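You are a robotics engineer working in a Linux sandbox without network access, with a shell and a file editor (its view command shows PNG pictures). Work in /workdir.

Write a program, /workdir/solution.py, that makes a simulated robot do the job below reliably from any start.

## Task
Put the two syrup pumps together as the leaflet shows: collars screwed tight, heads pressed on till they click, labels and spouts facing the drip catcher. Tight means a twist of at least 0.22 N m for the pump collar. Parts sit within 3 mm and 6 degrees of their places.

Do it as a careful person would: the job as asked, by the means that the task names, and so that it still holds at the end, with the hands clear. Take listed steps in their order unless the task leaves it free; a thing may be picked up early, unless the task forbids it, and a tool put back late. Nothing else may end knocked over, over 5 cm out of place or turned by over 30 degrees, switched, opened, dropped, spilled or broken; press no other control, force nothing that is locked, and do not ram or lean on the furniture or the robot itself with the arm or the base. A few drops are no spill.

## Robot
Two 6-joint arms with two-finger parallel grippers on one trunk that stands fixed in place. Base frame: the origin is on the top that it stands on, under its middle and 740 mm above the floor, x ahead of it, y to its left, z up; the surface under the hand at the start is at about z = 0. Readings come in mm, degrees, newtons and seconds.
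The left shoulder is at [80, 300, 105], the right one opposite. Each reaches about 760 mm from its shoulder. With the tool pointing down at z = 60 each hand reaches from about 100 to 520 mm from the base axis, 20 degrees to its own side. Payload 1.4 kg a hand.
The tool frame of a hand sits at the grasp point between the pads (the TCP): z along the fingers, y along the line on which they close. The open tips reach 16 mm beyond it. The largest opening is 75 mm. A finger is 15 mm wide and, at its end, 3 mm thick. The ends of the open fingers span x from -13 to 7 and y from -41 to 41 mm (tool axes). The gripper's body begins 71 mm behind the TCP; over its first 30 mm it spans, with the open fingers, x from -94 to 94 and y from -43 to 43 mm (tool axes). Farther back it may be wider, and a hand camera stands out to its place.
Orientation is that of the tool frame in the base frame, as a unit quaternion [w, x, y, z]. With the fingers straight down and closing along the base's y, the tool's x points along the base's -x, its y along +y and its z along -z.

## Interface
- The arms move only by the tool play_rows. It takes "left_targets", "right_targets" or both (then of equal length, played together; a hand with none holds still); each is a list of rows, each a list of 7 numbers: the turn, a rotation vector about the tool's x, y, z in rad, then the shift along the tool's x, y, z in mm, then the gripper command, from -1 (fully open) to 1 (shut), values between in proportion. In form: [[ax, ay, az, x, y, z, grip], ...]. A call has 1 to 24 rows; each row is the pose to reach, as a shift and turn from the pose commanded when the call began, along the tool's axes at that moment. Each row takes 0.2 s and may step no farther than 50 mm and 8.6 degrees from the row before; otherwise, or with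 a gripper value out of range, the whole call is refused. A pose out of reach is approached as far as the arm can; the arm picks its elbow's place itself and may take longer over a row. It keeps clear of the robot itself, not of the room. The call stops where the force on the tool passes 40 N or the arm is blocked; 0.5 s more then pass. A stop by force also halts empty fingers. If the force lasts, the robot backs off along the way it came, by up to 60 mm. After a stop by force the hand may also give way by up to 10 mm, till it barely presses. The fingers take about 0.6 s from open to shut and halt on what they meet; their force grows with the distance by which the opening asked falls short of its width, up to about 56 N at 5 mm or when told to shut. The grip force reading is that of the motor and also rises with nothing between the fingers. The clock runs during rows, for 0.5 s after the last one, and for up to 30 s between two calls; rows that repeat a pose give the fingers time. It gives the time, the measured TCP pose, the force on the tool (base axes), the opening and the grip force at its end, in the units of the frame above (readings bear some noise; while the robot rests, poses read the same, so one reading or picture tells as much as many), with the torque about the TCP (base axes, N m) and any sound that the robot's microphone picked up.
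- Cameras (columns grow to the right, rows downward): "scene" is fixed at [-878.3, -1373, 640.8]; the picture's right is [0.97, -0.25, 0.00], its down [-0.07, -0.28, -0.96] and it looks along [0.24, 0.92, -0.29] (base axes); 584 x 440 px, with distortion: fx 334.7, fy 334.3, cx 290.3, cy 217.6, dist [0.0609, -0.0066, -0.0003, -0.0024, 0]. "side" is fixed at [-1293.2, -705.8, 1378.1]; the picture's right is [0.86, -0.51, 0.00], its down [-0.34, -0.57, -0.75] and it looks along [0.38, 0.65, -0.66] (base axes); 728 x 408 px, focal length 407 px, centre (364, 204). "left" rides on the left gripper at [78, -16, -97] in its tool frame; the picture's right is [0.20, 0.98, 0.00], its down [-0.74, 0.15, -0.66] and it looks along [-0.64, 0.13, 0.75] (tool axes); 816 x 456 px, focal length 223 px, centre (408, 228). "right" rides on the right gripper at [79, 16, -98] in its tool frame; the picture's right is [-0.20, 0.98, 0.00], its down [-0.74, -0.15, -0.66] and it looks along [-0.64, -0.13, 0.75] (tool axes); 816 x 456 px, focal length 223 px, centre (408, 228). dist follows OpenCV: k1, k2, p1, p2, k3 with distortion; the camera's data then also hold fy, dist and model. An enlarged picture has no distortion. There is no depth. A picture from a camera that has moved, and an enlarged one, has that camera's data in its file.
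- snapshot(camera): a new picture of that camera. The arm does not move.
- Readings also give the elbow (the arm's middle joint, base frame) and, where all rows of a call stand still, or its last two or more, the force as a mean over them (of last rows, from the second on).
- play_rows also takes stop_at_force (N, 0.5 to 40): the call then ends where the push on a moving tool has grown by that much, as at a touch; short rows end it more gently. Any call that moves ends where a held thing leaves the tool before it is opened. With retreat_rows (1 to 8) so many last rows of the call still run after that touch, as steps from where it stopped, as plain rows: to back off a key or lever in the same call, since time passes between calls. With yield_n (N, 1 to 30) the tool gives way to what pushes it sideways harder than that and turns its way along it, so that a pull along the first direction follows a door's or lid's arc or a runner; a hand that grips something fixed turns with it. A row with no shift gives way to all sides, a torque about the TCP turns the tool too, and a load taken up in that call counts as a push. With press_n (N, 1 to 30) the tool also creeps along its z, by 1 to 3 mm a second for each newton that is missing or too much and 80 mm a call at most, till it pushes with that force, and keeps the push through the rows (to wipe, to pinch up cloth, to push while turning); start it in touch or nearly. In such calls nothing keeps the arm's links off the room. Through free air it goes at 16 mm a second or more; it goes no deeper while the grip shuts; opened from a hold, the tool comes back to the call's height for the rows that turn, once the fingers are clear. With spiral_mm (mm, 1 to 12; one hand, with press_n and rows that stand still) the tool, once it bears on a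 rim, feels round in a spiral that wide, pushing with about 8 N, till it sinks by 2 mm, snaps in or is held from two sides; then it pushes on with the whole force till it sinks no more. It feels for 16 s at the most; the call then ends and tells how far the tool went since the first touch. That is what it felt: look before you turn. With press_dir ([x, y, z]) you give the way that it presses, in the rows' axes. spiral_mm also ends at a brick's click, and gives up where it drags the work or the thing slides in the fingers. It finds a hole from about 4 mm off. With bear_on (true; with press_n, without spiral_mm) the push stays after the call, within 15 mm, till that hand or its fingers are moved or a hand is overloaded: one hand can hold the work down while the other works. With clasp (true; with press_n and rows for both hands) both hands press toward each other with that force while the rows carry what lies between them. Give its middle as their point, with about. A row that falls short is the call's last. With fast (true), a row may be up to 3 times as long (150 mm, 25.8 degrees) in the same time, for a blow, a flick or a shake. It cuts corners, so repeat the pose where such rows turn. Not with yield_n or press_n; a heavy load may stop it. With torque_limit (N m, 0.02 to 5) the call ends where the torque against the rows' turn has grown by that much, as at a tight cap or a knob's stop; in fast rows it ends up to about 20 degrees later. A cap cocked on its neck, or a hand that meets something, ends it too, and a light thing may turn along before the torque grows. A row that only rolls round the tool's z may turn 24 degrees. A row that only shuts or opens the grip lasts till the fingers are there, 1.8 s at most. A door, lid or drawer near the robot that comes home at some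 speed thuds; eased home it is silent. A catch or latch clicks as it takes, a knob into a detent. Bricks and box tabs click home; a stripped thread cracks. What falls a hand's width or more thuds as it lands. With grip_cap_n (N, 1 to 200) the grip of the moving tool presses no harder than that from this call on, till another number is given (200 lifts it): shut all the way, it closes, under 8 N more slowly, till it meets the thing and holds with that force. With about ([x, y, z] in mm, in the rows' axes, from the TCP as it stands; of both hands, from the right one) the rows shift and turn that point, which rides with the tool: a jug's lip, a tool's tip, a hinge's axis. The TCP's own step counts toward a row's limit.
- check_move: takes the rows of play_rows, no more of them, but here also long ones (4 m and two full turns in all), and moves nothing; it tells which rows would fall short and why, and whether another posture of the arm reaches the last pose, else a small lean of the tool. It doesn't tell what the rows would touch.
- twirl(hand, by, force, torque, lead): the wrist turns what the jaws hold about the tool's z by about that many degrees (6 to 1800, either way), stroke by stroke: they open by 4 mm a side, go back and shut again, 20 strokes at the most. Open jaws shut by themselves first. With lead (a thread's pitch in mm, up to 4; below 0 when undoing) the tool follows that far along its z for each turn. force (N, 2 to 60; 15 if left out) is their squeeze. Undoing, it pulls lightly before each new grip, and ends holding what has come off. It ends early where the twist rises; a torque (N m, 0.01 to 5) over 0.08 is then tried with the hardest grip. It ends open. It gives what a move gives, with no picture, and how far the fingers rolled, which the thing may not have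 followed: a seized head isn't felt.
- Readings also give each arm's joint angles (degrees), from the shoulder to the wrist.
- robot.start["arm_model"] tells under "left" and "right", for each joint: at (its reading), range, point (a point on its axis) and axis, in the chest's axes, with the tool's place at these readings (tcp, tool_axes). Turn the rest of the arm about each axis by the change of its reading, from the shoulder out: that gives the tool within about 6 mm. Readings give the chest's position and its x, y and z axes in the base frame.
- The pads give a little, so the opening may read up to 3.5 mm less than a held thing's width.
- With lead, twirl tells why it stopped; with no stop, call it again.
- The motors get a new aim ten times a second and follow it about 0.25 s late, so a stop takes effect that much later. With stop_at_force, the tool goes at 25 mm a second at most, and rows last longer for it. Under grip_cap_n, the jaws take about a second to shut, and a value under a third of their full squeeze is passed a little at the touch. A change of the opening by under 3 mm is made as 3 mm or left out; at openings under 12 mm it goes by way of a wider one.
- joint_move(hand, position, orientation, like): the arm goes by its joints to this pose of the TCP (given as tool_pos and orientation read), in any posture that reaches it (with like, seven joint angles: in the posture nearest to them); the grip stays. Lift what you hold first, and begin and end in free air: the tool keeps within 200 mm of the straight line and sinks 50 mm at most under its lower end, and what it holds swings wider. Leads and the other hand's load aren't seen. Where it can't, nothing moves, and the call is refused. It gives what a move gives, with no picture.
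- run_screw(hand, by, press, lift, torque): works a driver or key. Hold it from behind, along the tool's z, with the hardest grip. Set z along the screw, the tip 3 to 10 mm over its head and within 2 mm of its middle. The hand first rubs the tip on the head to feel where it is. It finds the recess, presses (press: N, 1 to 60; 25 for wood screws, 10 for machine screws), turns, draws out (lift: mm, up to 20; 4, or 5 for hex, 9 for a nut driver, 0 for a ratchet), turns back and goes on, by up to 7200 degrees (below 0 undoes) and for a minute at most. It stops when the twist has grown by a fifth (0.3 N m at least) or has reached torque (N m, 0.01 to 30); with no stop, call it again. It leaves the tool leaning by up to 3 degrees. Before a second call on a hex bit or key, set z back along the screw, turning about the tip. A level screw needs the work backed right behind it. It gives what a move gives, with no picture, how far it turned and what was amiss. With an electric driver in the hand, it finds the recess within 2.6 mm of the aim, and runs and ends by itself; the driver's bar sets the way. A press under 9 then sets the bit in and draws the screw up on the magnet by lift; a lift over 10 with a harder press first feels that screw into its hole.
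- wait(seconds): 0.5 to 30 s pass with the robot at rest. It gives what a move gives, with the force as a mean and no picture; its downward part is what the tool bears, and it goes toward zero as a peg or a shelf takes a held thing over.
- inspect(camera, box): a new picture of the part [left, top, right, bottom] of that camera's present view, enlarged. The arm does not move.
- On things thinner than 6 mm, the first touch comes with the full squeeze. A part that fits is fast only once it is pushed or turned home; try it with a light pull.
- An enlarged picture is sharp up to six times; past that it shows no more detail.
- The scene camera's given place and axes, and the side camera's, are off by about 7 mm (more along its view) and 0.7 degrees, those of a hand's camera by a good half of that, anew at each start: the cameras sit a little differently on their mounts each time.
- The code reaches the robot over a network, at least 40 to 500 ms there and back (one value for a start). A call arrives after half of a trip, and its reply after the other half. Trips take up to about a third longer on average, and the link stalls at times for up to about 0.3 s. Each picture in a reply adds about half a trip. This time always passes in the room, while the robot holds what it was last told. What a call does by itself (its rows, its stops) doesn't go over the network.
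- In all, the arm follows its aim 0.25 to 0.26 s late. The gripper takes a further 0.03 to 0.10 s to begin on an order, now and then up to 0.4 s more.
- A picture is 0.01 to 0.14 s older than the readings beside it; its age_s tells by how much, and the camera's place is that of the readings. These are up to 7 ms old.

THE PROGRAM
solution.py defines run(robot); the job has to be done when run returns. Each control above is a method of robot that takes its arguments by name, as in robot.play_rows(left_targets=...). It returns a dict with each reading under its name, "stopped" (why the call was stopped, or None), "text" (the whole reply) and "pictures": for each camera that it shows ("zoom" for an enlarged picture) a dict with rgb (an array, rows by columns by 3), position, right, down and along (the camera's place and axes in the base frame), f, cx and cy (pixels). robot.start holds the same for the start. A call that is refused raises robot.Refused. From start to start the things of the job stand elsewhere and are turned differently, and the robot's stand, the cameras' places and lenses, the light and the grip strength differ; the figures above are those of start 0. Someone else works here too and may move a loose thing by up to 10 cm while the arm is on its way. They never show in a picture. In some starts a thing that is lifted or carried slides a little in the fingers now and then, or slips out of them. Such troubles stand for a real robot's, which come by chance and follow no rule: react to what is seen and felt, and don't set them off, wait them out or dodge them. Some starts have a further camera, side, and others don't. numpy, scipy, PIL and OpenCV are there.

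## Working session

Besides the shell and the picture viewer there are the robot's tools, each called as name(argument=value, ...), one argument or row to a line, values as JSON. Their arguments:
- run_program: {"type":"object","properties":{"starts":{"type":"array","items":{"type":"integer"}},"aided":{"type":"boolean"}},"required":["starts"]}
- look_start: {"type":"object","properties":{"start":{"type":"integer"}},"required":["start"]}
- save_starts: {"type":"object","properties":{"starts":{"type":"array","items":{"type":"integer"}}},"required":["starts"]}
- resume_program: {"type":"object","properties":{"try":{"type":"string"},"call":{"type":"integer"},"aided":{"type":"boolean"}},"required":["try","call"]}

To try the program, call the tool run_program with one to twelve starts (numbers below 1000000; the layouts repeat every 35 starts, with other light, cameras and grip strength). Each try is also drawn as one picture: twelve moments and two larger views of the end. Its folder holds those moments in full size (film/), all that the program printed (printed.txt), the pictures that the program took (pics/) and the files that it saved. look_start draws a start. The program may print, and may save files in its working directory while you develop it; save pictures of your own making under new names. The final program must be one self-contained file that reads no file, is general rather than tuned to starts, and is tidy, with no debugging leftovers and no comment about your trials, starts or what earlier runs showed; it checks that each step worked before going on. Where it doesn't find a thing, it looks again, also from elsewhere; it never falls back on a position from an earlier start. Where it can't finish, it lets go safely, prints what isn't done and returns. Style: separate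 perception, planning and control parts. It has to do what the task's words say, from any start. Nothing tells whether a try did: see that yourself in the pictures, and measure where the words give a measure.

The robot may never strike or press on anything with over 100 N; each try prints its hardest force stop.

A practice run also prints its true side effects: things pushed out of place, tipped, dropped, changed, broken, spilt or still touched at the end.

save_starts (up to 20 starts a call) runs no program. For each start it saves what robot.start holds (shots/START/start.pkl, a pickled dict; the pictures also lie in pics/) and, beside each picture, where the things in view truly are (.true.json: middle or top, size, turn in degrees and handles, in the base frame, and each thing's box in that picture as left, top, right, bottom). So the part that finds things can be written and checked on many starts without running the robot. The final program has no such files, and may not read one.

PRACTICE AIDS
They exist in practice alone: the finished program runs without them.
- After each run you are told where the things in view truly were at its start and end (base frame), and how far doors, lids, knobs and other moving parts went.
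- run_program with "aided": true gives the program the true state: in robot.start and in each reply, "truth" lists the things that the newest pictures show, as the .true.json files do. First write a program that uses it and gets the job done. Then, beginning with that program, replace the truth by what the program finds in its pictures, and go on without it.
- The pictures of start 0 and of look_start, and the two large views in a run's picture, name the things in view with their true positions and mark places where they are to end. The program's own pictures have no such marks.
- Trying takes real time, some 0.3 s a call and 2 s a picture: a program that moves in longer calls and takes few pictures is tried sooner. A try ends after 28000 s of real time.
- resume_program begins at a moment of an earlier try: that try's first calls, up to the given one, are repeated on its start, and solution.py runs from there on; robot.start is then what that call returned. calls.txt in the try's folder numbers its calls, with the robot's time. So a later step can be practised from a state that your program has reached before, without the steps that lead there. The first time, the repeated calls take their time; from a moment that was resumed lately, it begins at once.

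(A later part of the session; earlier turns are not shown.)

```bash
cd /workdir && cat src/m_skills.py src/n_fitting.py
```

```text
# ======================================================================================
# Control: picking, placing and pushing
# ======================================================================================

SQUEEZE = {"catcher": 25, "brown jar": 40, "honey jar": 40, "barrel": 25, "spring": 12, "plunger": 25, "collar": 45, "head": 35}


def grip(arm, thing, tool, hold):
    """Goes straight to a tool pose and shuts the fingers on a thing."""
    arm.line(tool, 8.0)
    arm.settle(tool)
    arm.shut(SQUEEZE[thing.kind])
    note('gripped %.1f of %.1f miss %.1f' % (arm.opening, hold.width, arm.miss(tool)))
    if not -4.5 < arm.opening - hold.width < 2.5:
        raise Mislaid(thing, f"the fingers missed the {thing.kind}")


def release(arm, spare=SPARE_OPENING):
    arm.relax()
    arm.open(arm.opening + 2 + spare)


def require_at(thing, planned, seen):
    """Gives up a grasp unless the thing was seen, and about as it lay when the grasp was planned."""
    if not seen:
        raise Mislaid(thing, f"the {thing.kind} isn't where it was")
    if norm(thing.middle - planned.middle) > 14 or thing.pose[:3, 2] @ planned.pose[:3, 2] < 0:
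        raise Setback(f"the {thing.kind} lies otherwise than planned for")


def approach(rig, thing, move):
    """Brings the open hand of a move near a thing, and measures the thing on the way; returns the arm."""
    arm, planned = rig.free_arm(move.hand), replace(thing)
    arm.open(move.grasp.hold.width + SPARE_OPENING)
    rig.travel_to(arm, thing.pose @ move.grasp.pose @ shift(z=-APPROACH))
    fit, vouched = rig.measure(arm, thing), thing.fitted or thing.refound or rig.arms[OTHER[arm.hand]].held is thing
    require_at(thing, planned, fit.shown if vouched else fit.clear)
    arm.settle(thing.pose @ move.grasp.pose @ shift(z=-APPROACH / 2), 1.5)
    require_at(thing, planned, not rig.measure(arm, thing, 1.0, 1.0).refuted)
    return arm


def take(rig, thing, move):
    """Takes hold of a thing with the grasp of a move, which centres it between the pads; returns the arm."""
    arm = approach(rig, thing, move)
    grip(arm, thing, thing.pose @ move.grasp.pose, move.grasp.hold)
    load = inverse(arm.tool) @ thing.pose
    arm.held, arm.hold, arm.load = thing, move.grasp.hold, shift(y=-apply(load @ move.grasp.pose, PAD)[1]) @ load
    thing.refound = False
    return arm


def lift(rig, arm):
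    """Lifts the held thing free, and further by as much as it slides down in the fingers."""
    start, rise = arm.held.middle[2], lift_to_free(rig.scene, arm.held)
    arm.line(moved(arm.tool, UP * rise), 8.0)
    rig.measure_held(arm)
    lacking = start + rise - arm.held.middle[2]
    if lacking > 10:
        with suppress(Unreachable):
            arm.line(moved(arm.tool, UP * lacking), 8.0)
        rig.measure_held(arm)


def draw_in(rig, arm):
    """Takes the held thing away from the table's border while it is still low, as far as there is room."""
    space, inward = rig.space(arm), rig.scene.way_in(shift(*arm.held.middle))
    for share, rise, veer in itertools.product((1.0, 0.6), (10, 35), (0, 35, -35)):
        way = share * turn(2, veer) @ inward
        path = space.straight(arm.joints, way + UP * rise) if norm(way) > 30 else None
        if path is not None:
            note('draw in %s of %s rise %d' % (way, inward, rise))
            return arm.follow(path)


def hand_over(rig, giver, move):
    """Holds the held thing out to the other hand, which takes it; returns that hand's arm."""
    rig.travel_to(giver, move.place.pose @ move.grasp.pose)
    rig.measure_held(giver)
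    taker = take(rig, giver.held, move.onward)
    giver.held = None
    giver.open(giver.opening + SPARE_OPENING)
    giver.line(giver.tool @ shift(z=-APPROACH))
    rig.measure_held(taker)
    rig.park(giver)
    return taker


def carry(rig, arm, place):
    """Brings the held thing over a place; returns the pose that the thing is to have there."""
    thing = arm.held
    grasps = alike_grasps(thing.kind, Grasp(inverse(arm.load), arm.hold))
    tool = Planner(rig.scene, rig.models, thing, grasps).best_tool(place, arm.hand)
    if tool is None:
        raise Unreachable(f"the {thing.kind} can't be put down as it is held")
    rig.travel_to(arm, moved(tool, UP * place.rise))
    return tool @ arm.load


def set_down(rig, arm, place):
    """Puts the held thing on the table."""
    thing, goal = arm.held, carry(rig, arm, place)
    rig.measure_held(arm)
    arm.settle(moved(goal, UP * 10) @ inverse(arm.load), 1.5)
    arm.lower(moved(goal, UP * -8) @ inverse(arm.load), 1.5, steered=12)
    release(arm)
    thing.pose = goal
    rig.withdraw(arm)
    if not rig.confirm(thing).shown:
        raise Mislaid(thing, f"the {thing.kind} didn't stay where it was put")


def put_aside(rig, arm):
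    """Puts the held thing on the nearest free spot that suits the way it is held, else down where it is."""
    thing = arm.held
    planner = Planner(rig.scene, rig.models, thing)
    arm.relax()
    with suppress(Unreachable):
        lift(rig, arm)
    for any_way_up in (False, True):
        for spot in sorted(itertools.islice(planner.free_spots(any_way_up), 120), key=planner.remoteness):
            with suppress(Unreachable):
                return set_down(rig, arm, spot)
    with suppress(Unreachable):
        arm.lower(moved(arm.tool, UP * -thing.points[:, 2].min()), 1.5, step=6.0)
    release(arm)
    raise Mislaid(thing, f"there was no good place to put the {thing.kind} down")


def shove(rig, thing, landmark, way, length, press=0.0):
    """Pushes a thing with the shut fingertips, or drags it as they press down on it.

    way is the frame, on a landmark thing, along whose y they go.
    """
    plan = best_shove(rig.scene, rig.models, thing, landmark.pose @ way, length)
    if plan is None:
        raise Setback(f"there is no room to push the {thing.kind}")
    arm, local_tool = rig.free_arm(plan[0]), inverse(landmark.pose) @ plan[1]
    arm.open(FULL_OPENING)
    rig.travel_to(arm, plan[1] @ shift(z=-APPROACH))
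    if rig.measure(arm, landmark).refuted:
        raise Mislaid(landmark, f"the {landmark.kind} isn't where it was")
    arm.shut(10)
    tool, ahead = landmark.pose @ local_tool, unit((landmark.pose @ way)[:3, 1] * (1, 1, 0))
    arm.line(moved(tool, UP * LIFT))
    if arm.lower(tool, steered=0, step=5.0) > 3:
        raise Setback(f"the fingers don't get down beside the {thing.kind}")
    for gone in np.arange(0 if press else 3, length + 9, 3):
        arm.through(moved(tool, ahead * gone)[None], force=(0, 0, -press))
        note('  shove %.0f at %s strain %s' % (gone, apply(inverse(landmark.pose), apply(arm.tool, PAD)), arm.force()))
        if (arm.tool - tool)[:3, 3] @ ahead > length or arm.force() @ ahead > 4:
            break
    arm.relax()
    arm.line(moved(arm.tool, -8 * ahead) @ shift(z=-APPROACH))
    arm.open(FULL_OPENING)


def push_free(rig, thing):
    """Pushes a thing that is too far off or hemmed in toward where it can be gripped."""
    if not rig.confirm(thing).shown:
        raise Mislaid(thing, f"the {thing.kind} isn't where it was")
    push = Planner(rig.scene, rig.models, thing).freeing_push()
    if push is None:
        raise Setback(f"there is no way to bring the {thing.kind} to its place")
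    way, length = push
    note('push %s along %s by %.0f' % (thing.kind, way[:3, 1], length))
    shove(rig, thing, thing, inverse(thing.pose) @ way, length + SHOVE_GAP / 2)
    thing.pose = moved(thing.pose, way[:3, 1] * length)
    if not rig.confirm(thing, 5.0).shown:
        raise Mislaid(thing, f"the {thing.kind} didn't go where it was pushed")


def choose_move(rig, thing, goal, shunned):
    """The next move toward a goal, or None. It is added to the shunned ones, in case it goes wrong."""
    planner = Planner(rig.scene, rig.models, thing)
    if not planner.can_reach(goal):
        raise Setback(f"no hand can get the {thing.kind} into its place")
    for _ in range(8):
        move = planner.next_move(goal, shunned)
        if move is None:
            break
        shunned.append(move)
        if planner.can_carry(move):
            return move
    return None


def bring(rig, thing, goal, shunned):
    """Brings a thing over its place in the assembly; returns the arm and the pose that the thing is to have."""
    for _ in range(6):
        if thing.is_standing_jar and not thing.label_known:
            rig.read_label(thing)
        move = choose_move(rig, thing, goal, shunned)
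        if move is None:
            push_free(rig, thing)
            continue
        note('move %s %s tilt %.0f final %s' % (thing.kind, move.hand, lean_of(move.grasp.pose @ pose(TOOL_DOWN)), move.place.final))
        arm = take(rig, thing, move)
        lift(rig, arm)
        draw_in(rig, arm)
        if move.onward:
            arm, move = hand_over(rig, arm, move), move.onward
        if move.place.final:
            return arm, carry(rig, arm, goal)
        set_down(rig, arm, move.place)
        shunned.pop()
    raise Setback(f"there is no good grasp to fit the {thing.kind} with")
# ======================================================================================
# Control: fitting, screwing and pressing
# ======================================================================================

THREAD_PITCH, COLLAR_TIGHT, HEAD_HOME = 4.0, 123.8, 176.5
TIGHT_TWIST, TWIST_DOUBT = 0.22, 0.1


@dataclass(frozen=True)
class Fitting:
    """How a part goes down onto its seat; heights are those of the part's foot in the seat's frame.

    It first meets the seat at entry, is let go at release and comes to rest at rest. It counts as in
    when it has come within slack of release. Its point at the height guide has to be steered best,
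    toward the top of the last of the parts in over.
    """
    entry: float
    release: float
    rest: float
    slack: float
    over: tuple = ()
    guide: float = 0.0
    spare: float = SPARE_OPENING
    clicks: bool = False

    def place(self, seat):
        return Place(seat @ shift(z=self.rest), self.release - self.rest, self.entry + 14 - self.rest, True, self.spare)


def trial_offsets(toward):
    """Sideways offsets to try in turn, first along the camera's line of sight, where pictures tell least."""
    ahead = unit(toward * (1, 1, 0))
    steps = [(0, 0), (0, 0), (2.2, 0), (-2.2, 0), (4.4, 0), (-4.4, 0), (0, 1.8), (0, -1.8)]
    return [along * ahead + across * np.cross(UP, ahead) for along, across in steps]


def find_stand(rig, arm, stand):
    """Measures the stand below the held part; where that hides it, the hand steps aside for the picture."""
    fits = [rig.measure(arm, stand, 2.0)]
    start, aside = arm.tool, unit(np.cross(UP, stand.middle - arm.eye))
    for offset in (aside * side * way + UP * rise for way, rise in ((65, 10), (90, 40)) for side in (1, -1)):
        space, way = rig.space(arm), blend(start, moved(start, offset), np.linspace(0.2, 1, 5))
        room = min(space.clearance(arm.joints[None])[0] - 1, 6)
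        if not fits[-1].shown and space.clearance(space.postures(way)).min() > room:
            arm.line(way[-1])
            fits.append(rig.measure(arm, stand, 2.0))
            arm.line(start)
    if not fits[-1].shown and any(fit.refuted for fit in fits):
        raise Mislaid(stand, "the stand isn't where it was")


def press_home(arm, seat):
    """Presses the held head straight down, harder and harder; tells whether it clicked."""
    tool, point = seat @ inverse(arm.load), apply(arm.load, (0, 0, 10))
    for force in range(4, 37, 2):
        if arm.clicked:
            arm.line(seat @ shift(z=HEAD_HOME) @ inverse(arm.load), 6.0)
            break
        arm.through(arm.level_with(tool)[None], 6.0, (0, 0, -force), point)
        note('  press %.0f at %s strain %s' % (force, difference(arm.held.pose, seat), arm.force()))
    return arm.clicked


def sink(arm, seat, fitting):
    """Lowers the held part from above its seat, wiggling it where it sticks; tells whether it went in."""
    thing, guide = arm.held, apply(arm.load, (0, 0, fitting.guide))
    foot = fitting.release - 3 * (fitting.release == fitting.rest)
    tool = seat @ shift(z=foot) @ inverse(arm.load)
    left, before = arm.lower(tool, steered=fitting.entry + 1 - foot, point=guide), np.inf
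    while thing.pose[2, 3] - seat[2, 3] > fitting.release + fitting.slack:
        if before - left < 2.5:
            return False
        arm.wiggle()
        left, before = arm.lower(tool, 4.5, point=guide), left
    return True


def insert(rig, arm, goal, locate_seat, fitting):
    """Brings the held part onto the seat that locate_seat measures; returns the seat, turned as the goal is."""
    thing = arm.held
    for offset in trial_offsets(thing.middle - arm.eye):
        for gap in (12.0, 7.0):
            rig.measure_held(arm)
            seat = moved(upright(*locate_seat(arm)[:3, 3], yaw_of(goal)), offset)
            arm.settle(seat @ shift(z=fitting.entry + gap) @ inverse(arm.load), 0.8, apply(arm.load, (0, 0, fitting.guide)))
        note('over %s %s' % (thing.kind, difference(thing.pose, seat)))
        arm.clicked = False
        if sink(arm, seat, fitting) and (not fitting.clicks or press_home(arm, seat)):
            note('in %s %s' % (thing.kind, difference(thing.pose, seat)))
            return seat
        note('blocked %s %s' % (thing.kind, difference(thing.pose, seat)))
        arm.relax()
        arm.line(seat @ shift(z=fitting.entry + 13 + 12 * fitting.clicks) @ inverse(arm.load), 6.0)
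    raise Setback(f"the {thing.kind} doesn't go in")


def is_tight(rises):
    """Whether the torque has risen well beyond the twist asked for, or stays beyond it because something slips."""
    return np.mean(rises[-2:]) > TIGHT_TWIST + 2 * TWIST_DOUBT or min(rises[-6:]) > TIGHT_TWIST + TWIST_DOUBT / 2


def turn_collar(arm, first, axis, angle, free_angle, twists):
    """One clockwise stroke from a tool pose; returns the angle turned and whether the collar has got tight.

    Beyond free_angle it goes in small steps and presses harder, which keeps the stand from turning along.
    twists gathers the torques, whose median is the running friction.
    """
    turned, rises = 0.0, [0.0]
    while turned < angle and not is_tight(rises):
        step, push = (9, 3) if turned < free_angle and rises[-1] < 0.1 else (3 if rises[-1] < 0.2 else 1.5, 8)
        turned = min(turned + step, angle)
        arm.through(spun(first, axis, -turned)[None], force=(0, 0, -push))
        rises.append(arm.twist - min(np.median(twists[-40:]), 0.2))
        twists.append(arm.twist)
        note('  turn %.1f got %.1f strain %s T %.2f rise %.2f' % (turned, -difference(arm.tool, first)[2], arm.force(), arm.twist, rises[-1]))
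    return turned, is_tight(rises)


def screw(rig, collar, jar, shunned):
    """Turns a collar clockwise, stroke by stroke, till the torque rises as at the end of its thread."""
    plan = best_stroke(rig.models, rig.scene.obstacles(collar), collar, shunned)
    if plan is None:
        raise Setback("there is no room to turn the collar")
    (move, angle), twists = plan, [0.08] * 3
    shunned.append(move)
    note('stroke %s tilt %.0f angle %.0f' % (move.hand, lean_of(move.grasp.pose @ pose(TOOL_DOWN)), angle))
    arm = approach(rig, collar, move)
    rig.measure(arm, jar, 1.5)
    for _ in range(int(1100 / angle) + 1):
        first, axis = plumb(collar.pose) @ move.grasp.pose, collar.pose[:3, 3]
        grip(arm, collar, first, move.grasp.hold)
        free_angle = (axis[2] - jar.pose[2, 3] - COLLAR_TIGHT - 1.5) / THREAD_PITCH * 360
        turned, tight = turn_collar(arm, first, axis, angle, free_angle, twists)
        release(arm)
        if tight:
            return rig.withdraw(arm)
        arm.through(np.array([spun(first, axis, -back) for back in np.linspace(turned, 0, 12)]), 16.0)
        rig.measure(arm, collar, 1.5, 2.0, 1.0)
    raise Setback("the collar doesn't get tight")
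```

```bash
cd /workdir && cat src/l_rig.py; cat exp20.py; cat lg.sh
```

```text
# ======================================================================================
# Control: both arms among the things
# ======================================================================================

SURVEY_POSTURES = np.array([[20, -25, 127, 35, 37, 86], [16, -9, 110, 59, 50, 110], [-6, 23, 29, 79, 112, 111],
                            [-81, 3, 98, 76, 48, 109], [-54, -20, 87, 77, 101, -101], [3, -11, 109, 79, 133, -101],
                            [53, -2, 94, 75, 134, -96], [19, -11, 112, 73, 135, -102]], float)
UNSEEN = Body(Shape([box((420, 900), span(900), (0, 285))]), shift())
UNSURE = Shape([lathe((-220, 130), (0, 130))])


class Rig:
    """The two arms and the scene: travelling clear of things, and measuring where things are."""

    def __init__(self, robot):
        self.calibration, self.scene = Calibration(), Scene()
        self.models = self.calibration.models
        self.arms = {hand: Arm(robot, self.models[hand]) for hand in HANDS}

    def space(self, arm):
        other = self.arms[OTHER[arm.hand]]
        obstacles = self.scene.obstacles(arm.held) + ([] if other.is_at(PARKED) else other.bodies())
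        if not self.scene.things:
            return Space(arm.model, obstacles + [UNSEEN], arm.opening, floor=CRUISE_HEIGHT)
        if arm.held is None:
            return Space(arm.model, obstacles, arm.opening)
        return Space(arm.model, obstacles, arm.opening, Body(arm.held.shape, arm.load), keep_level=arm.held.is_standing_jar)

    def travel(self, arm, joints):
        path = self.space(arm).route(arm.joints, joints) if np.isfinite(joints).all() else None
        if path is None:
            raise Unreachable(f"there is no clear way for the {arm.hand} arm")
        arm.follow(path)

    def travel_to(self, arm, tool):
        self.travel(arm, arm.model.motor_angles(tool))

    def withdraw(self, arm):
        """Takes an empty hand straight back, or up where that leads clearer of things."""
        space, start = self.space(arm), arm.tool
        ways = np.array([blend(start, moved(start @ shift(z=-back * APPROACH), UP * up * APPROACH), np.linspace(0.1, 1, 8))
                         for back, up in ((1, 0), (0.7, 0.7), (0, 1), (0.5, 0), (0, 0.5))])
        room = space.clearance(space.postures(ways))
        if space.clearance(arm.joints[None])[0] < PATH_MARGIN and room.min(1).max() > -20:
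            arm.line(ways[np.argmax(room.min(1) + 0.1 * room.mean(1) + (3, 0, 0, 0, 0)), -1])

    def park(self, arm):
        if not arm.is_at(PARKED):
            self.travel(arm, PARKED)

    def free_arm(self, hand):
        """The arm of a hand, once the other one is out of its way, unless that is holding something out to it."""
        if not self.arms[OTHER[hand]].held:
            self.park(self.arms[OTHER[hand]])
        return self.arms[hand]

    def view(self, arm, box=None):
        view = arm.view(box)
        view.robot = ROBOT_BASE + link_bodies(arm.hand, arm.joints) + self.arms[OTHER[arm.hand]].bodies()
        return view

    def close_up(self, arm, points, pad):
        """An enlarged picture of some points with room around them, as far as the camera has them in view."""
        local = apply(inverse(arm.tool @ arm.model.mount()), points)
        depth = np.maximum(local[:, 2:], 20.0)
        pixels, room = local[:, :2] / depth * WIDE_FOCAL + WIDE_SIZE / 2, pad / depth * WIDE_FOCAL
        low, high = (np.clip(side, 0, WIDE_SIZE) for side in ((pixels - room).min(0), (pixels + room).max(0)))
        size = WIDE_SIZE * max(((high - low) / WIDE_SIZE).max(), 1 / 6)
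        corner = np.clip((low + high - size) / 2, 0, WIDE_SIZE - size)
        return self.view(arm, np.round([*corner, *corner + size]).astype(int))

    def look_at(self, point, occluders, **wishes):
        """Brings a hand's camera to where it shows a point; returns that arm, or None."""
        options = [(cost + arm.is_at(PARKED) / 2, arm.hand, joints) for arm in self.arms.values()
                   for cost, joints in viewpoints(self.space(arm), arm.joints, point, occluders, **wishes)]
        for _, hand, joints in sorted(options, key=lambda option: option[0])[:4]:
            with suppress(Setback):
                self.travel(self.free_arm(hand), joints)
                return self.arms[hand]
        return None

    def look_around(self, spot, count):
        """Wide views of a spot on the table, from some sides."""
        views = []
        for azimuth in RANDOM.uniform(0, 360) + np.linspace(0, 360, count, endpoint=False):
            arm = self.look_at(np.append(spot, 10.0), self.scene.of("leaflet"), facing=turn(2, azimuth)[:, 0],
                               distance=290.0, elevations=(50, 80))
            views += [self.view(arm)] if arm else []
        return views

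    def sweep(self):
        """Wide views of the whole table, from both hands."""
        views = []
        for hand in HANDS:
            arm = self.free_arm(hand) if self.scene.things else self.arms[hand]
            for posture in SURVEY_POSTURES:
                if not self.scene.things or self.space(arm).clearance(posture[None])[0] > PATH_MARGIN:
                    with suppress(Setback):
                        self.travel(arm, posture)
                        views.append(self.view(arm))
            self.park(arm)
        return views

    def survey(self):
        """Looks over the table with both hands, calibrates the arms by it and finds the things."""
        for hand, arm in self.arms.items():
            arm.line(pose(turn(1, -25) @ TOOL_DOWN, (340, 300 * SIDE[hand], 235)), 30.0)
        views, kinds = self.sweep(), list(LOOKS)
        for view in views:
            self.calibration.add(view)
        self.calibration.solve()
        self.scene.take_stock(kinds[:3], views)
        self.scene.take_stock(kinds[3:6], views)
        for hand in HANDS:
            self.calibration.lower(hand, self.scene.table_level([view for view in views if view.hand == hand]))
        for thing in self.scene.things:
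            thing.pose = moved(thing.pose, (0, 0, -thing.pose[2, 3]))
        self.scene.take_stock(kinds[1:], views)
        self.scene.map_the_rest(views)
        for jar in self.scene.of(*JARS):
            self.scene.face_label(jar, views)
        note('survey missing %s' % self.scene.missing())

    def _find_anew(self, views, area):
        """Brings an area up to date by wide views; a part that they seem to show has to bear a closer look."""
        self.scene.update(views, area)
        for rounds_left in reversed(range(4)):
            phantoms = [thing for thing in self.scene.things if thing.unproven and not self.confirm(thing, 4.0).shown]
            for thing in phantoms:
                note('phantom %s at %s' % (thing.kind, thing.middle))
                self.scene.disbelieve(thing)
            if phantoms and rounds_left:
                self.scene.take_stock(HOLDS, views, area, any_way_up=True)

    def search_around(self, lost):
        """Looks for a thing around its last place, and for whatever else has moved there; a fitted one goes with the stand."""
        spot, assembled = lost.middle[:2], lost.fitted or lost.kind == "stand"
        top = max([JAR_TOP] + [thing.bounds[1][2] for thing in self.scene.things if thing.fitted and assembled])
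        self.scene.unsure = [Body(UNSURE, shift(*spot, top))]
        if not lost.fitted:
            self.scene.forget(lost)
        views = self.look_around(spot, 4)
        self._find_anew(views, np.clip(spot + [[-200], [200]], *WORK_AREA))
        note('searched around %s: missing %s' % (spot, self.scene.missing()))

    def search_everywhere(self, count):
        """Looks over the whole table again, and from near by at some spots of it."""
        views = self.sweep()
        for y in np.linspace(*self.scene.extent[:, 1], count):
            views += self.look_around(RANDOM.uniform((150, y - 80), (500, y + 80)), 2)
        self._find_anew(views, WORK_AREA)
        self.scene.map_the_rest(views)
        note('searched everywhere: missing %s' % self.scene.missing())

    def read_label(self, jar):
        """Looks at the sides of a standing jar till it is clear which one has the label."""
        views = []
        for _ in range(6):
            votes = label_votes(jar, views, self.scene.others(jar))
            for side in np.argsort(np.minimum(votes[:, 0], 1.5) - 2 * np.minimum(votes[:, 1], 1)):
                frame = jar.pose @ pose(turn(2, 90 * side))
                arm = self.look_at(apply(frame, LABEL[:4].mean(0)), self.scene.things, facing=-frame[:3, 1],
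                                   elevations=(10, 55))
                if arm:
                    views.append(self.view(arm))
                    break
            if self.scene.face_label(jar, views):
                break

    def measure(self, arm, thing, spread=3.0, height=2.0, lean=None):
        """Measures a resting thing anew, near where it is taken to be; returns the fit that a close-up gives."""
        views, fits = [self.close_up(arm, thing.points, 6 + 2 * spread)], []
        lean = lean or (2.0 if thing.kind in ("barrel", "plunger") or thing.is_tumbled else 0.4)
        other, occluders = self.arms[OTHER[arm.hand]], self.scene.others(thing)
        if other.held is thing:
            height, lean, occluders = spread, spread, occluders + other.bodies()
        for looseness in (1, 2.5):
            motions = loose_freedom(thing, spread * looseness, height * looseness ** 0.5, lean * looseness)
            fits.append(fit_pose(thing, motions, views, occluders))
            note('measure', thing, fits[-1], views, self.scene.others(thing))
            if fits[0].support > GOOD_SUPPORT:
                break
        if thing.kind == "collar" and not thing.fitted:
            overturned = Body(thing.shape, thing.pose @ pose(turn(0, 180), UP * COLLAR_TOP))
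            rival = fit_pose(overturned, motions, views, occluders)
            fits += [rival] * all(rival.support > fit.support + 0.06 for fit in fits)
        fit = likeliest(thing, fits, views[0], occluders, 1 + lean)
        note('TAKEN', thing, fit, views, self.scene.others(thing)) if thing.kind == 'catcher' or fit.pose[:3, 2] @ thing.pose[:3, 2] < 0 else None
        if fit.shown:
            self.scene.move(thing, fit.pose)
            thing.unproven = False
        return fit

    def confirm(self, thing, *wishes):
        """Measures a resting thing with a camera that is near it, else from elsewhere; returns the best fit."""
        top = np.append(thing.middle[:2], thing.bounds[1][2] + 2)
        fits = [self.measure(arm, thing, *wishes) for arm in self.arms.values() if norm(arm.eye - top) < 220]
        for azimuth in RANDOM.uniform(0, 360) + np.array([0, 180]):
            if not any(fit.shown for fit in fits):
                arm = self.look_at(top, self.scene.others(thing), facing=turn(2, azimuth)[:, 0], distance=170.0)
                fits += [self.measure(arm, thing, *wishes)] if arm else []
        return max(fits, key=lambda fit: (fit.shown, fit.seen > 60, fit.support), default=Fit(thing.pose, 0.0, 0))

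    def measure_held(self, arm):
        """Measures how the held thing sits between the fingers; it may have turned or slid down in them."""
        thing, fits = arm.held, []
        views = [self.close_up(arm, thing.points, 12.0)]
        for looseness, slid in ((1.0, 0), (3.0, 0), (2.5, 8), (2.5, 16), (2.5, 24), (2.5, 32), (7.0, 0)):
            motions = held_freedom(arm.tool, looseness)
            guess = Body(thing.shape, moved(thing.pose, UP * -slid))
            fits.append(fit_pose(guess, motions, views, self.scene.others(thing), apply(arm.tool, PAD)))
            note('held', thing, fits[-1], views, self.scene.others(thing), arm.tool)
            if fits[-1].shown and fits[-1].support > HELD_SUPPORT:
                break
        fit = likeliest(thing, fits, views[0], self.scene.others(thing), 5.0)
        note('TAKEN', thing, fit, views, self.scene.others(thing), arm.tool) if thing.kind == 'catcher' else None
        if fit.shown:
            thing.pose, arm.load = fit.pose, inverse(arm.tool) @ fit.pose
# dev: the program's belief of the stand is shifted on purpose, to exercise the recovery
_rng=[None]
def _shift(job,extra=()):
    S=job.rig.scene;st=job.stand;rng=_rng[0]
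    for _ in range(30):
        d=turn(2,rng.uniform(0,360))[:,0]*rng.uniform(30,70);b=Body(st.shape,moved(st.pose,d))
        if all(overlap(b,t)<0.1 and overlap(t,b)<0.1 for t in S.others(st,*extra) if not t.fitted): break
    else: return
    S.move(st,b.pose)
    for t in extra: t.pose=moved(t.pose,d)
    note('SHIFTED by %s'%d)
def _first(job):
    rng=_rng[0]=np.random.default_rng(int(abs(job.rig.arms['left'].reading[0,3]*10+job.rig.arms['right'].reading[2,3]*1000)))
    for k in (rng.integers(1,6),rng.integers(6,10),rng.choice([10,12]),rng.integers(13,17)): HOOKS[int(k)]=_shift
HOOKS['first']=_first
_lay=Job.lay_catcher;_cnt=[0]
def lay(self,stand,catcher):
    _lay(self,stand,catcher);_cnt[0]+=1
    if _cnt[0]==1: _shift(self,[catcher])
Job.lay_catcher=lay
#!/bin/bash
# lg.sh run from to [width]
awk -v a=$2 -v b=$3 '$1 ~ /^[0-9]+$/ && $2 ~ /^t/ && $1>=a && $1<=b' runs/$1/notes.txt | grep -v "  lower\|  shove\|  turn\|  press\|CHECKPOINT\|SOUND" | sed 's/  */ /g; s/ t[0-9]* / /; s/Traceback.*//; s/measure/m/' | cut -c1-${4:-105}
```

```bash
cd /workdir && grep -n "SETBACK\|SHIFTED" runs/040_start157/notes.txt | sed 's/Traceback.*//' | cut -c1-140; echo; grep -n "SETBACK\|SHIFTED" runs/040_start177/notes.txt | sed 's/Traceback.*//' | cut -c1-140
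```

```text
46:80 t162 SHIFTED by [-49.4 -35.    0. ]
50:84 t169 SETBACK the stand isn't where it was
99:126 t241 SHIFTED by [-30.3 -56.3   0. ]
115:151 t281 SETBACK the stand isn't where it was                              ~^^
366:506 t774 SHIFTED by [-24.  -29.5   0. ]
395:544 t824 SETBACK the honey jar isn't where it wasin persist
424:563 t842 SETBACK the spring isn't in its barrel
498:668 t1098 SETBACK no spring can be found
540:742 t1325 SETBACK no spring can be found
569:806 t1489 SETBACK there is no way to bring the spring to its place^
589:807 t1489 SETBACK there is no way to bring the spring to its place^
609:808 t1489 SETBACK there is no way to bring the spring to its place^
629:809 t1489 SETBACK there is no way to bring the spring to its place^
649:810 t1489 SETBACK there is no way to bring the spring to its place^

26:95 t218 SETBACK no stand can be found
46:151 t344 SETBACK no stand can be found
66:207 t473 SETBACK no stand can be found
86:264 t607 SETBACK no stand can be found
128:356 t790 SHIFTED by [48.4 33.3  0. ]
132:361 t802 SETBACK the stand isn't where it was
181:402 t878 SHIFTED by [-23.3 -19.7   0. ]
197:430 t923 SETBACK the stand isn't where it was                              ~^^
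223:448 t947 SETBACK the brown jar didn't stay where it was put
581:949 t1666 SHIFTED by [30.5 -6.4  0. ]
729:1110 t1874 SETBACK the collar isn't on its seat
943:1415 t2363 SETBACK there is no way to bring the collar to its place^
963:1416 t2363 SETBACK there is no way to bring the collar to its place^
983:1417 t2363 SETBACK there is no way to bring the collar to its place^
1003:1418 t2363 SETBACK there is no way to bring the collar to its place^
1023:1419 t2363 SETBACK there is no way to bring the collar to its place^
1043:1420 t2363 SETBACK there is no way to bring the collar to its place^
1063:1421 t2363 SETBACK there is no way to bring the collar to its place^
1083:1422 t2363 SETBACK there is no way to bring the collar to its place^
1103:1423 t2363 SETBACK there is no way to bring the collar to its place^
```

```bash
cd /workdir && cat src/f_scene.py
```

```text
# ======================================================================================
# Perception: the things on the table
# ======================================================================================

JARS = ("brown jar", "honey jar")
LEAST_SHARE = 0.68
BORDERS = np.array([[80, 150], [80, -150]])


@dataclass(eq=False)
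class Thing(Body):
    """A body of a known kind.

    fitted: it has reached its place in the assembly. label_known: its frame has the label on the -y side.
    unproven: it was found in a search for things lying any way up, and no close-up has shown it since.
    refound: it was lost and has been found again since it was last held.
    """
    kind: str
    fitted: bool = False
    label_known: bool = False
    unproven: bool = False
    refound: bool = False

    @property
    def is_tumbled(self):
        return abs(lean_of(self.pose) - LOOKS[self.kind].tilts[0]) > 10

    @property
    def is_standing_jar(self):
        return self.kind in JARS and not self.is_tumbled


def heading_axes(frame):
    """Axes whose z is vertical and whose x is the level direction across the frame's z."""
    across = np.cross(UP, frame[:3, 2]) if 20 < lean_of(frame) < 160 else frame[:3, 0] * (1, 1, 0)
    return np.column_stack([unit(across), np.cross(UP, unit(across)), UP])


def loose_freedom(thing, spread, height, lean):
    """Likely motions of a thing that rests near its pose: spread and height in mm, lean in degrees."""
    lying, is_round = 20 < lean_of(thing.pose) < 160, LOOKS[thing.kind].period == 0
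    spin = 0.0 if is_round and not lying else min(np.degrees(1.3 * spread / thing.shape.radius), 10)
    return freedom([lean, 0.0 if is_round and lying else lean, spin], [spread, spread, height], heading_axes(thing.pose))


def held_freedom(tool, looseness):
    """Likely motions of a thing between the pads: mainly those that leave it flat against them."""
    return freedom([looseness ** 0.6, 2.5 * looseness, looseness ** 0.6],
                   [1.2 * looseness, 0.6 * looseness ** 0.3, 1.2 * looseness], tool[:3, :3])


def likeliest(thing, fits, view, occluders, lean):
    """The fit to believe, of a first one and some bolder ones. A spring's turns and the catcher's bars count, if they show."""
    favour, facing = 0.03, unit(view.eye - thing.middle) @ thing.pose[:3, 2]
    if thing.kind == "spring" and abs(facing) < 0.8:
        fits, favour = [fit_coil(fit, view, lean) for fit in fits], 0.01
    if thing.kind == "catcher" and facing > 0.25:
        fits = [fit_grille(fit, view, occluders, lean) for fit in fits]
    return max(fits, key=lambda fit: (fit.shown, fit.support + favour * (fit is fits[0])))


def overlap(first, second):
    """How deep the first body reaches into the second, taken without its hollows."""
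    if norm(first.middle - second.middle) > first.shape.radius + second.shape.radius:
        return 0.0
    points = apply(inverse(second.pose), np.vstack([first.points, first.middle]))
    return -min(solid.distance(points).min() for solid in second.shape.solids)


def nearest_views(views, body, count):
    showing = [view for view in views if view.inside(*view.project(body.middle), border=-20)]
    return sorted(showing, key=lambda view: norm(view.eye - body.middle) / view.focal)[:count]


def label_votes(jar, views, occluders):
    """For each of a jar's four sides: how much of it the views show, and how much of that shows a label's edge."""
    spots = np.array([[(x, LABEL[0, 1], edge + way * step) for x in np.linspace(-15, 15, 8)
                       for edge, way in ((LABEL[0, 2], 1), (LABEL[2, 2], -1))] for step in (5.0, -6.0)])
    votes = np.zeros((4, 2))
    for side, view in itertools.product(range(4), views):
        frame = jar.pose @ pose(turn(2, 90 * side))
        points = apply(frame, spots.reshape(-1, 3))
        pixels, depth = view.project(points)
        seen = in_sight(view, points, [*view.robot, *occluders], 3.0).reshape(2, -1).all(0)
        facing = -frame[:3, 1] @ unit(view.eye - points.mean(0))
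        if facing > 0.15 and seen.sum() > 3:
            column, row = np.round(pixels.reshape(2, -1, 2)[:, seen]).astype(int).transpose(2, 0, 1)
            within, beside = smoothed(view, 1)[row, column, 2] + 6
            weight = seen.mean() * min(facing * view.focal / depth.mean() * 4, 1) ** 2
            votes[side] += weight * np.array([1, np.mean(within > 1.6 * beside)])
    return votes


def bore_is_empty(barrel, view):
    """Whether the black floor of a barrel's bore shows in its full width from above; a spring hides its edge."""
    ticks = np.arange(-15, 15, 0.2)
    floor = np.stack(np.meshgrid(ticks, ticks, [BORE_FLOOR]), -1)[:, :, 0]
    pixels = np.float32(view.project(apply(barrel.pose, floor))[0])
    bright = np.log(cv2.remap(smoothed(view, 2), pixels, None, cv2.INTER_LINEAR, borderValue=(255,) * 3).mean(-1) + 8)
    dark = ndimage.binary_opening(bright < np.percentile(bright, 2) + 0.3, iterations=6)
    width = 2 * 0.2 * cv2.minEnclosingCircle(np.float32(np.argwhere(dark)))[1] if dark.any() else 0.0
    note('floor width %.1f' % width)
    return width > 13.3


class Scene:
    """All that is known to be on the table.

    lost: things whose places aren't known any more. unsure: regions to keep out of till they are found.
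    phantoms: things that wide views seemed to show, but close-ups didn't.
    """

    def __init__(self):
        self.things, self.lost, self.unsure, self.phantoms = [], [], [], []
        self.clutter, self.extent = None, None

    def of(self, *kinds):
        return [thing for thing in self.things if thing.kind in kinds]

    def others(self, *things):
        return [other for other in self.things if other not in things]

    def obstacles(self, *without):
        return self.others(*without) + ROBOT_BASE + self.unsure + ([self.clutter] if self.clutter else [])

    def missing(self):
        return [kind for kind in ("stand", *HOLDS) if len(self.of(kind)) < LOOKS[kind].count]

    def way_in(self, frame):
        """The level way from a pose to the inner part of the region over which the parts are spread."""
        return np.append(np.clip(frame[:2, 3], *self.extent + BORDERS) - frame[:2, 3], 0.0)

    def move(self, thing, frame):
        """Gives a thing a new pose; what has been fitted to the stand goes along with it."""
        for part in self.things if thing.kind == "stand" else ():
            if part.fitted:
                part.pose = frame @ inverse(thing.pose) @ part.pose
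        thing.pose = frame

    def forget(self, thing):
        if thing in self.things:
            self.things.remove(thing)
            self.lost.append(thing)

    def disbelieve(self, thing):
        self.phantoms.append(replace(thing))
        self.forget(thing)

    def _add(self, found):
        """Takes in a thing that was found, as one that had been lost if there is one of its kind."""
        for thing in [thing for thing in self.lost if thing.kind == found.kind][:1]:
            self.lost.remove(thing)
            self.move(thing, found.pose)
            found, thing.label_known, thing.unproven, thing.refound = thing, False, found.unproven, True
        self.things.append(found)
        if self.clutter:
            local = Body(found.shape, inverse(self.clutter.pose) @ found.pose)
            self.clutter.shape = self.clutter.shape.without([local])

    def evidence(self, views, area=WORK_AREA):
        evidence = Evidence(views, self.of("leaflet", *JARS), area)
        for thing in self.things:
            evidence.explain(thing)
        return evidence

    def _guesses(self, kind, evidence, tilts):
        guesses = [guess for tilt in tilts for guess in evidence.candidates(kind, tilt, 4 + 3 * LOOKS[kind].count)]
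        if kind == "plunger":
            sockets = [drainer.pose @ shift(DRAINER_SOCKET_X, 0, DRAINER_FLOOR) for drainer in self.of("drainer")]
            guesses = [(0.5, socket) for socket in sockets] + [
                guess for guess in guesses if all(norm((guess[1] - socket)[:2, 3]) > 20 for socket in sockets)]
        if kind == "catcher" and self.lost:
            guesses += [(0.5, stand.pose @ place) for stand in self.of("stand") for place in (IN_TRAY, ON_RIM)]
        return [(score, Thing(SHAPES[kind], frame, kind)) for score, frame in sorted(guesses, key=lambda guess: -guess[0])]

    def _refined(self, guess, views, any_way_up):
        """The guess fitted to the views, and its support as a share of what is usual."""
        look, views = LOOKS[guess.kind], nearest_views(views, guess, 9)
        height, lean = {"barrel": (4, 5), "head": (5, 3)}.get(guess.kind, (2.5, 0.3))
        if any_way_up and guess.kind in HOLDS and guess.kind != "spring":
            height, lean = height + RANDOM.uniform(0, 6), lean + RANDOM.uniform(0, 9)
        for spread, needed in ((np.clip(guess.shape.radius / 10, 4, 12), 0.55), (3, 0)):
            fit = fit_pose(guess, loose_freedom(guess, spread, height, lean), views, self.things, most=100)
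            guess, support = replace(guess, pose=fit.pose), fit.support / look.support * (fit.seen > 30)
            if support < needed:
                break
        letdowns = sum(other.kind == guess.kind and norm(other.middle - guess.middle) < 20 for other in self.phantoms)
        return replace(guess, unproven=any_way_up and guess.kind in HOLDS), support - 0.25 * letdowns

    def _has_room(self, thing, others):
        nested = ({"plunger", "drainer"}, {"catcher", "stand"})
        return all(overlap(thing, other) < 4 and norm(thing.middle - other.middle) > 10 for other in others
                   if {thing.kind, other.kind} not in nested and not (thing.kind == "stand" and other.fitted))

    def _best_apart(self, found, count):
        """The best of the found things that leave room for each other and for the known ones."""
        chosen = []
        for _, support, thing in sorted(found, key=lambda entry: -entry[0]):
            if support > LEAST_SHARE and len(chosen) < count and self._has_room(thing, self.things + [c for _, c in chosen]):
                chosen.append((support, thing))
        return chosen

    def _search(self, kind, evidence, views, any_way_up):
        """Adds the things of a kind that are missing, as far as the views show them."""
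        look, missing, found = LOOKS[kind], LOOKS[kind].count - len(self.of(kind)), []
        guesses = self._guesses(kind, evidence, look.tilts if any_way_up else look.tilts[:1])
        for attempt, share in enumerate((0, 1 / 2, 1 / 4, 3 / 4, 0, 1 / 2)):
            for score, guess in guesses:
                spin = share * (720 if guess.is_tumbled and kind in JARS else look.period)
                jitter = RANDOM.normal(size=6) * (0, 0, 3, 2, 2, 0) * attempt + (0, 0, spin, 0, 0, 0)
                pivot = guess.pose[:3, 3] if kind == "head" else guess.middle
                thing, support = self._refined(replace(guess, pose=displaced(guess.pose, pivot, jitter)), views, any_way_up)
                found.append((support + 0.6 * score, support, thing))
            chosen = self._best_apart(found, missing)
            sure = [thing for support, thing in chosen if support > 1]
            if kind == "leaflet" or (len(sure) == missing and kind not in JARS):
                break
            guesses = guesses[:1] if sure and kind in JARS else [
                (score, guess) for score, guess in guesses if score > 0.5 * guesses[0][0]
                and all(norm(guess.middle - thing.middle) > thing.shape.radius for thing in sure)]
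        for _, thing in chosen:
            note('found %s s%.2f lean %.0f at %s' % (kind, _, lean_of(thing.pose), thing.middle))
            self._add(thing)
            evidence.explain(thing)

    def take_stock(self, kinds, views, area=WORK_AREA, any_way_up=False):
        """Searches the views for the things of some kinds that are missing."""
        evidence = self.evidence(views, area)
        for kind in kinds:
            if len(self.of(kind)) < LOOKS[kind].count:
                self._search(kind, evidence, views, any_way_up)

    def _is_gone(self, thing, views):
        fit = fit_pose(thing, loose_freedom(thing, 3, 2.5, 1.5), nearest_views(views, thing, 6), self.others(thing), most=100)
        return fit.seen > 50 and fit.support < 0.8 * LOOKS[thing.kind].support

    def update(self, views, area):
        """Brings what is known of an area up to date with new views."""
        doubted = [thing for thing in self.of(*list(LOOKS)[1:]) if not thing.fitted
                   and (np.clip(thing.middle[:2], *area) == thing.middle[:2]).all() and self._is_gone(thing, views)]
        for thing in doubted:
            self.forget(thing)
        note('doubted %s' % [thing.kind for thing in doubted])
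        self.take_stock(list(LOOKS)[1:], views, area, any_way_up=True)
        for thing in doubted:
            if thing in self.lost and self._has_room(thing, self.things):
                self.lost.remove(thing)
                self.things.append(thing)
        for jar in self.of(*JARS):
            self.face_label(jar, views)
        self.unsure = []

    def face_label(self, jar, views):
        """Turns a jar's frame so that the label is on its -y side; tells whether that side is known."""
        if not jar.label_known:
            seen, labelled = label_votes(jar, views, self.others(jar)).T
            scores = np.minimum(seen, 1.5) * (labelled / (seen + 1e-6) - 0.45)
            second, first = np.argsort(scores)[-2:]
            note('label %s %s %s' % (jar.kind, seen, labelled))
            if scores[first] - scores[second] > 0.3:
                jar.pose, jar.label_known = jar.pose @ pose(turn(2, 90 * first)), True
        return jar.label_known

    def table_level(self, views):
        """How high some views place the feet of the known things."""
        fits = [fit_pose(thing, loose_freedom(thing, 3, 3, 0.3), nearest_views(views, thing, 6), self.others(thing))
                for thing in self.of(*JARS, "drainer", "stand", "catcher")]
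        return np.median([0.0] + [fit.pose[2, 3] for fit in fits if fit.support > 0.35 and fit.seen > 100])

    def map_the_rest(self, views):
        """Notes what else lies about, and how far the parts are spread over the table."""
        self.clutter = self.evidence(views).clutter()
        places = np.array([thing.middle[:2] for thing in self.things if thing.kind in HOLDS] + [[150, 0], [400, 0]])
        self.extent = np.array([[120, places[:, 1].min()], [min(places[:, 0].max(), 520), places[:, 1].max()]])
```

```bash
cd /workdir && ./lg.sh 040_start177 0 360 120 | head -70; ls runs/040_start177 | head
```

```text
0 STEP 0 look over the table
40 found leaflet s1.54 lean 0 at [583.1 157.4 137.8]
40 found leaflet s1.11 lean 0 at [579.1 312.2 137.7]
40 found brown jar s1.65 lean 0 at [392.4 131.4 71.9]
40 found honey jar s1.74 lean 0 at [ 489.5 -178.3 71.8]
40 found drainer s1.26 lean 0 at [304.9 227.5 26.5]
40 found drainer s1.21 lean 0 at [ 249.9 -300.7 26.4]
40 found catcher s1.10 lean 0 at [ 96. -50.3 11. ]
40 found barrel s1.06 lean 88 at [ 192.8 -225.2 15.7]
40 found barrel s0.95 lean 89 at [262.1 212.1 15.6]
40 found plunger s1.08 lean 0 at [ 247.4 -272.4 46.2]
40 found plunger s1.01 lean 0 at [304.3 199. 46.7]
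40 found collar s1.13 lean 0 at [418.8 327. 16. ]
40 found collar s1.16 lean 0 at [ 613. -171.1 16.2]
40 found head s1.15 lean 0 at [ 410.1 -320.5 14.1]
40 found head s1.09 lean 2 at [255.7 30.8 13.8]
40 found spring s1.34 lean 0 at [199.6 98.8 15.5]
40 found spring s1.09 lean 0 at [ 325.9 -201.6 15.4]
40 label brown jar [1. 2. 3. 0.] [0.8 0. 0. 0. ]
40 label honey jar [0. 3.6 3.6 1.2] [0. 2.8 0. 0. ]
40 survey missing ['stand']
40 STEP 1 put the drip catcher in its tray
95 doubted []
95 searched everywhere: missing ['stand']
95 SETBACK no stand can be found
95 STEP 1 put the drip catcher in its tray
151 doubted []
151 searched everywhere: missing ['stand']
151 SETBACK no stand can be found
151 STEP 1 put the drip catcher in its tray
207 doubted []
207 searched everywhere: missing ['stand']
207 SETBACK no stand can be found
207 STEP 1 put the drip catcher in its tray
264 doubted []
264 searched everywhere: missing ['stand']
264 SETBACK no stand can be found
264 STEP 1 put the drip catcher in its tray
319 doubted []
319 found stand s1.06 lean 0 at [364.3 -29.7 24.5]
319 searched everywhere: missing []
319 catcher at 7.4 -237.3 -9.2 yaw -179.3
319 move catcher left tilt 10 final True
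322 #0 m catcher s0.89 n300 d[ 0.2 -0.1 0. 1.7 -0.1 2. ] at [ 97.7 -50.4 2. ]
322 #1 TAKEN catcher s0.89 n300 d[ 0.2 -0.1 0. 1.7 -0.1 2. ] at [ 97.7 -50.4 2. ]
325 #2 m catcher s0.85 n289 d[ 0. -0.1 0. -0.2 0.3 0.1] at [ 97.5 -50.1 2.1]
325 #3 TAKEN catcher s0.85 n289 d[ 0. -0.1 0. -0.2 0.3 0.1] at [ 97.5 -50.1 2.1]
328 gripped 53.8 of 53.2 miss 2.0
330 #4 held catcher s0.83 n285 d[-0.2 -0. 0. -0.6 0.4 -0.2] at [ 97.4 -49. 17.4]
330 #5 TAKEN catcher s0.83 n285 d[-0.2 -0. 0. -0.6 0.4 -0.2] at [ 97.4 -49. 17.4]
330 draw in [ 84.1 -58.9 0. ] of [102.6 0. 0. ] rise 10
333 #6 held catcher s0.83 n285 d[ 0. -0.2 -0.1 0.1 0.3 0.3] at [312.1 -34.4 42.2]
333 #7 TAKEN catcher s0.83 n285 d[ 0. -0.2 -0.1 0.1 0.3 0.3] at [312.1 -34.4 42.2]
334 #8 m stand s0.74 n142 d[-0.2 -0.1 -0.1 0.7 0.9 1.1] at [365. -28.9 1.6]
341 #9 held catcher s0.82 n284 d[ 0. 0.1 0. 0.1 -0.3 0.1] at [315.3 -31.5 37.4]
341 #10 TAKEN catcher s0.82 n284 d[ 0. 0.1 0. 0.1 -0.3 0.1] at [315.3 -31.5 37.4]
342 #11 m stand s0.73 n143 d[-0. -0.1 0.1 0.3 0. -0. ] at [365.4 -28.9 1.6]
356 SHIFTED by [48.4 33.3 0. ]
356 catcher at 0.1 -19.0 7.2 yaw 180.0
calls.txt
film
film.png
fits.pkl
im0000left.png
im0000right.png
im0000scene.png
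im0000side.png
im0004left.png
im0006left.png
```

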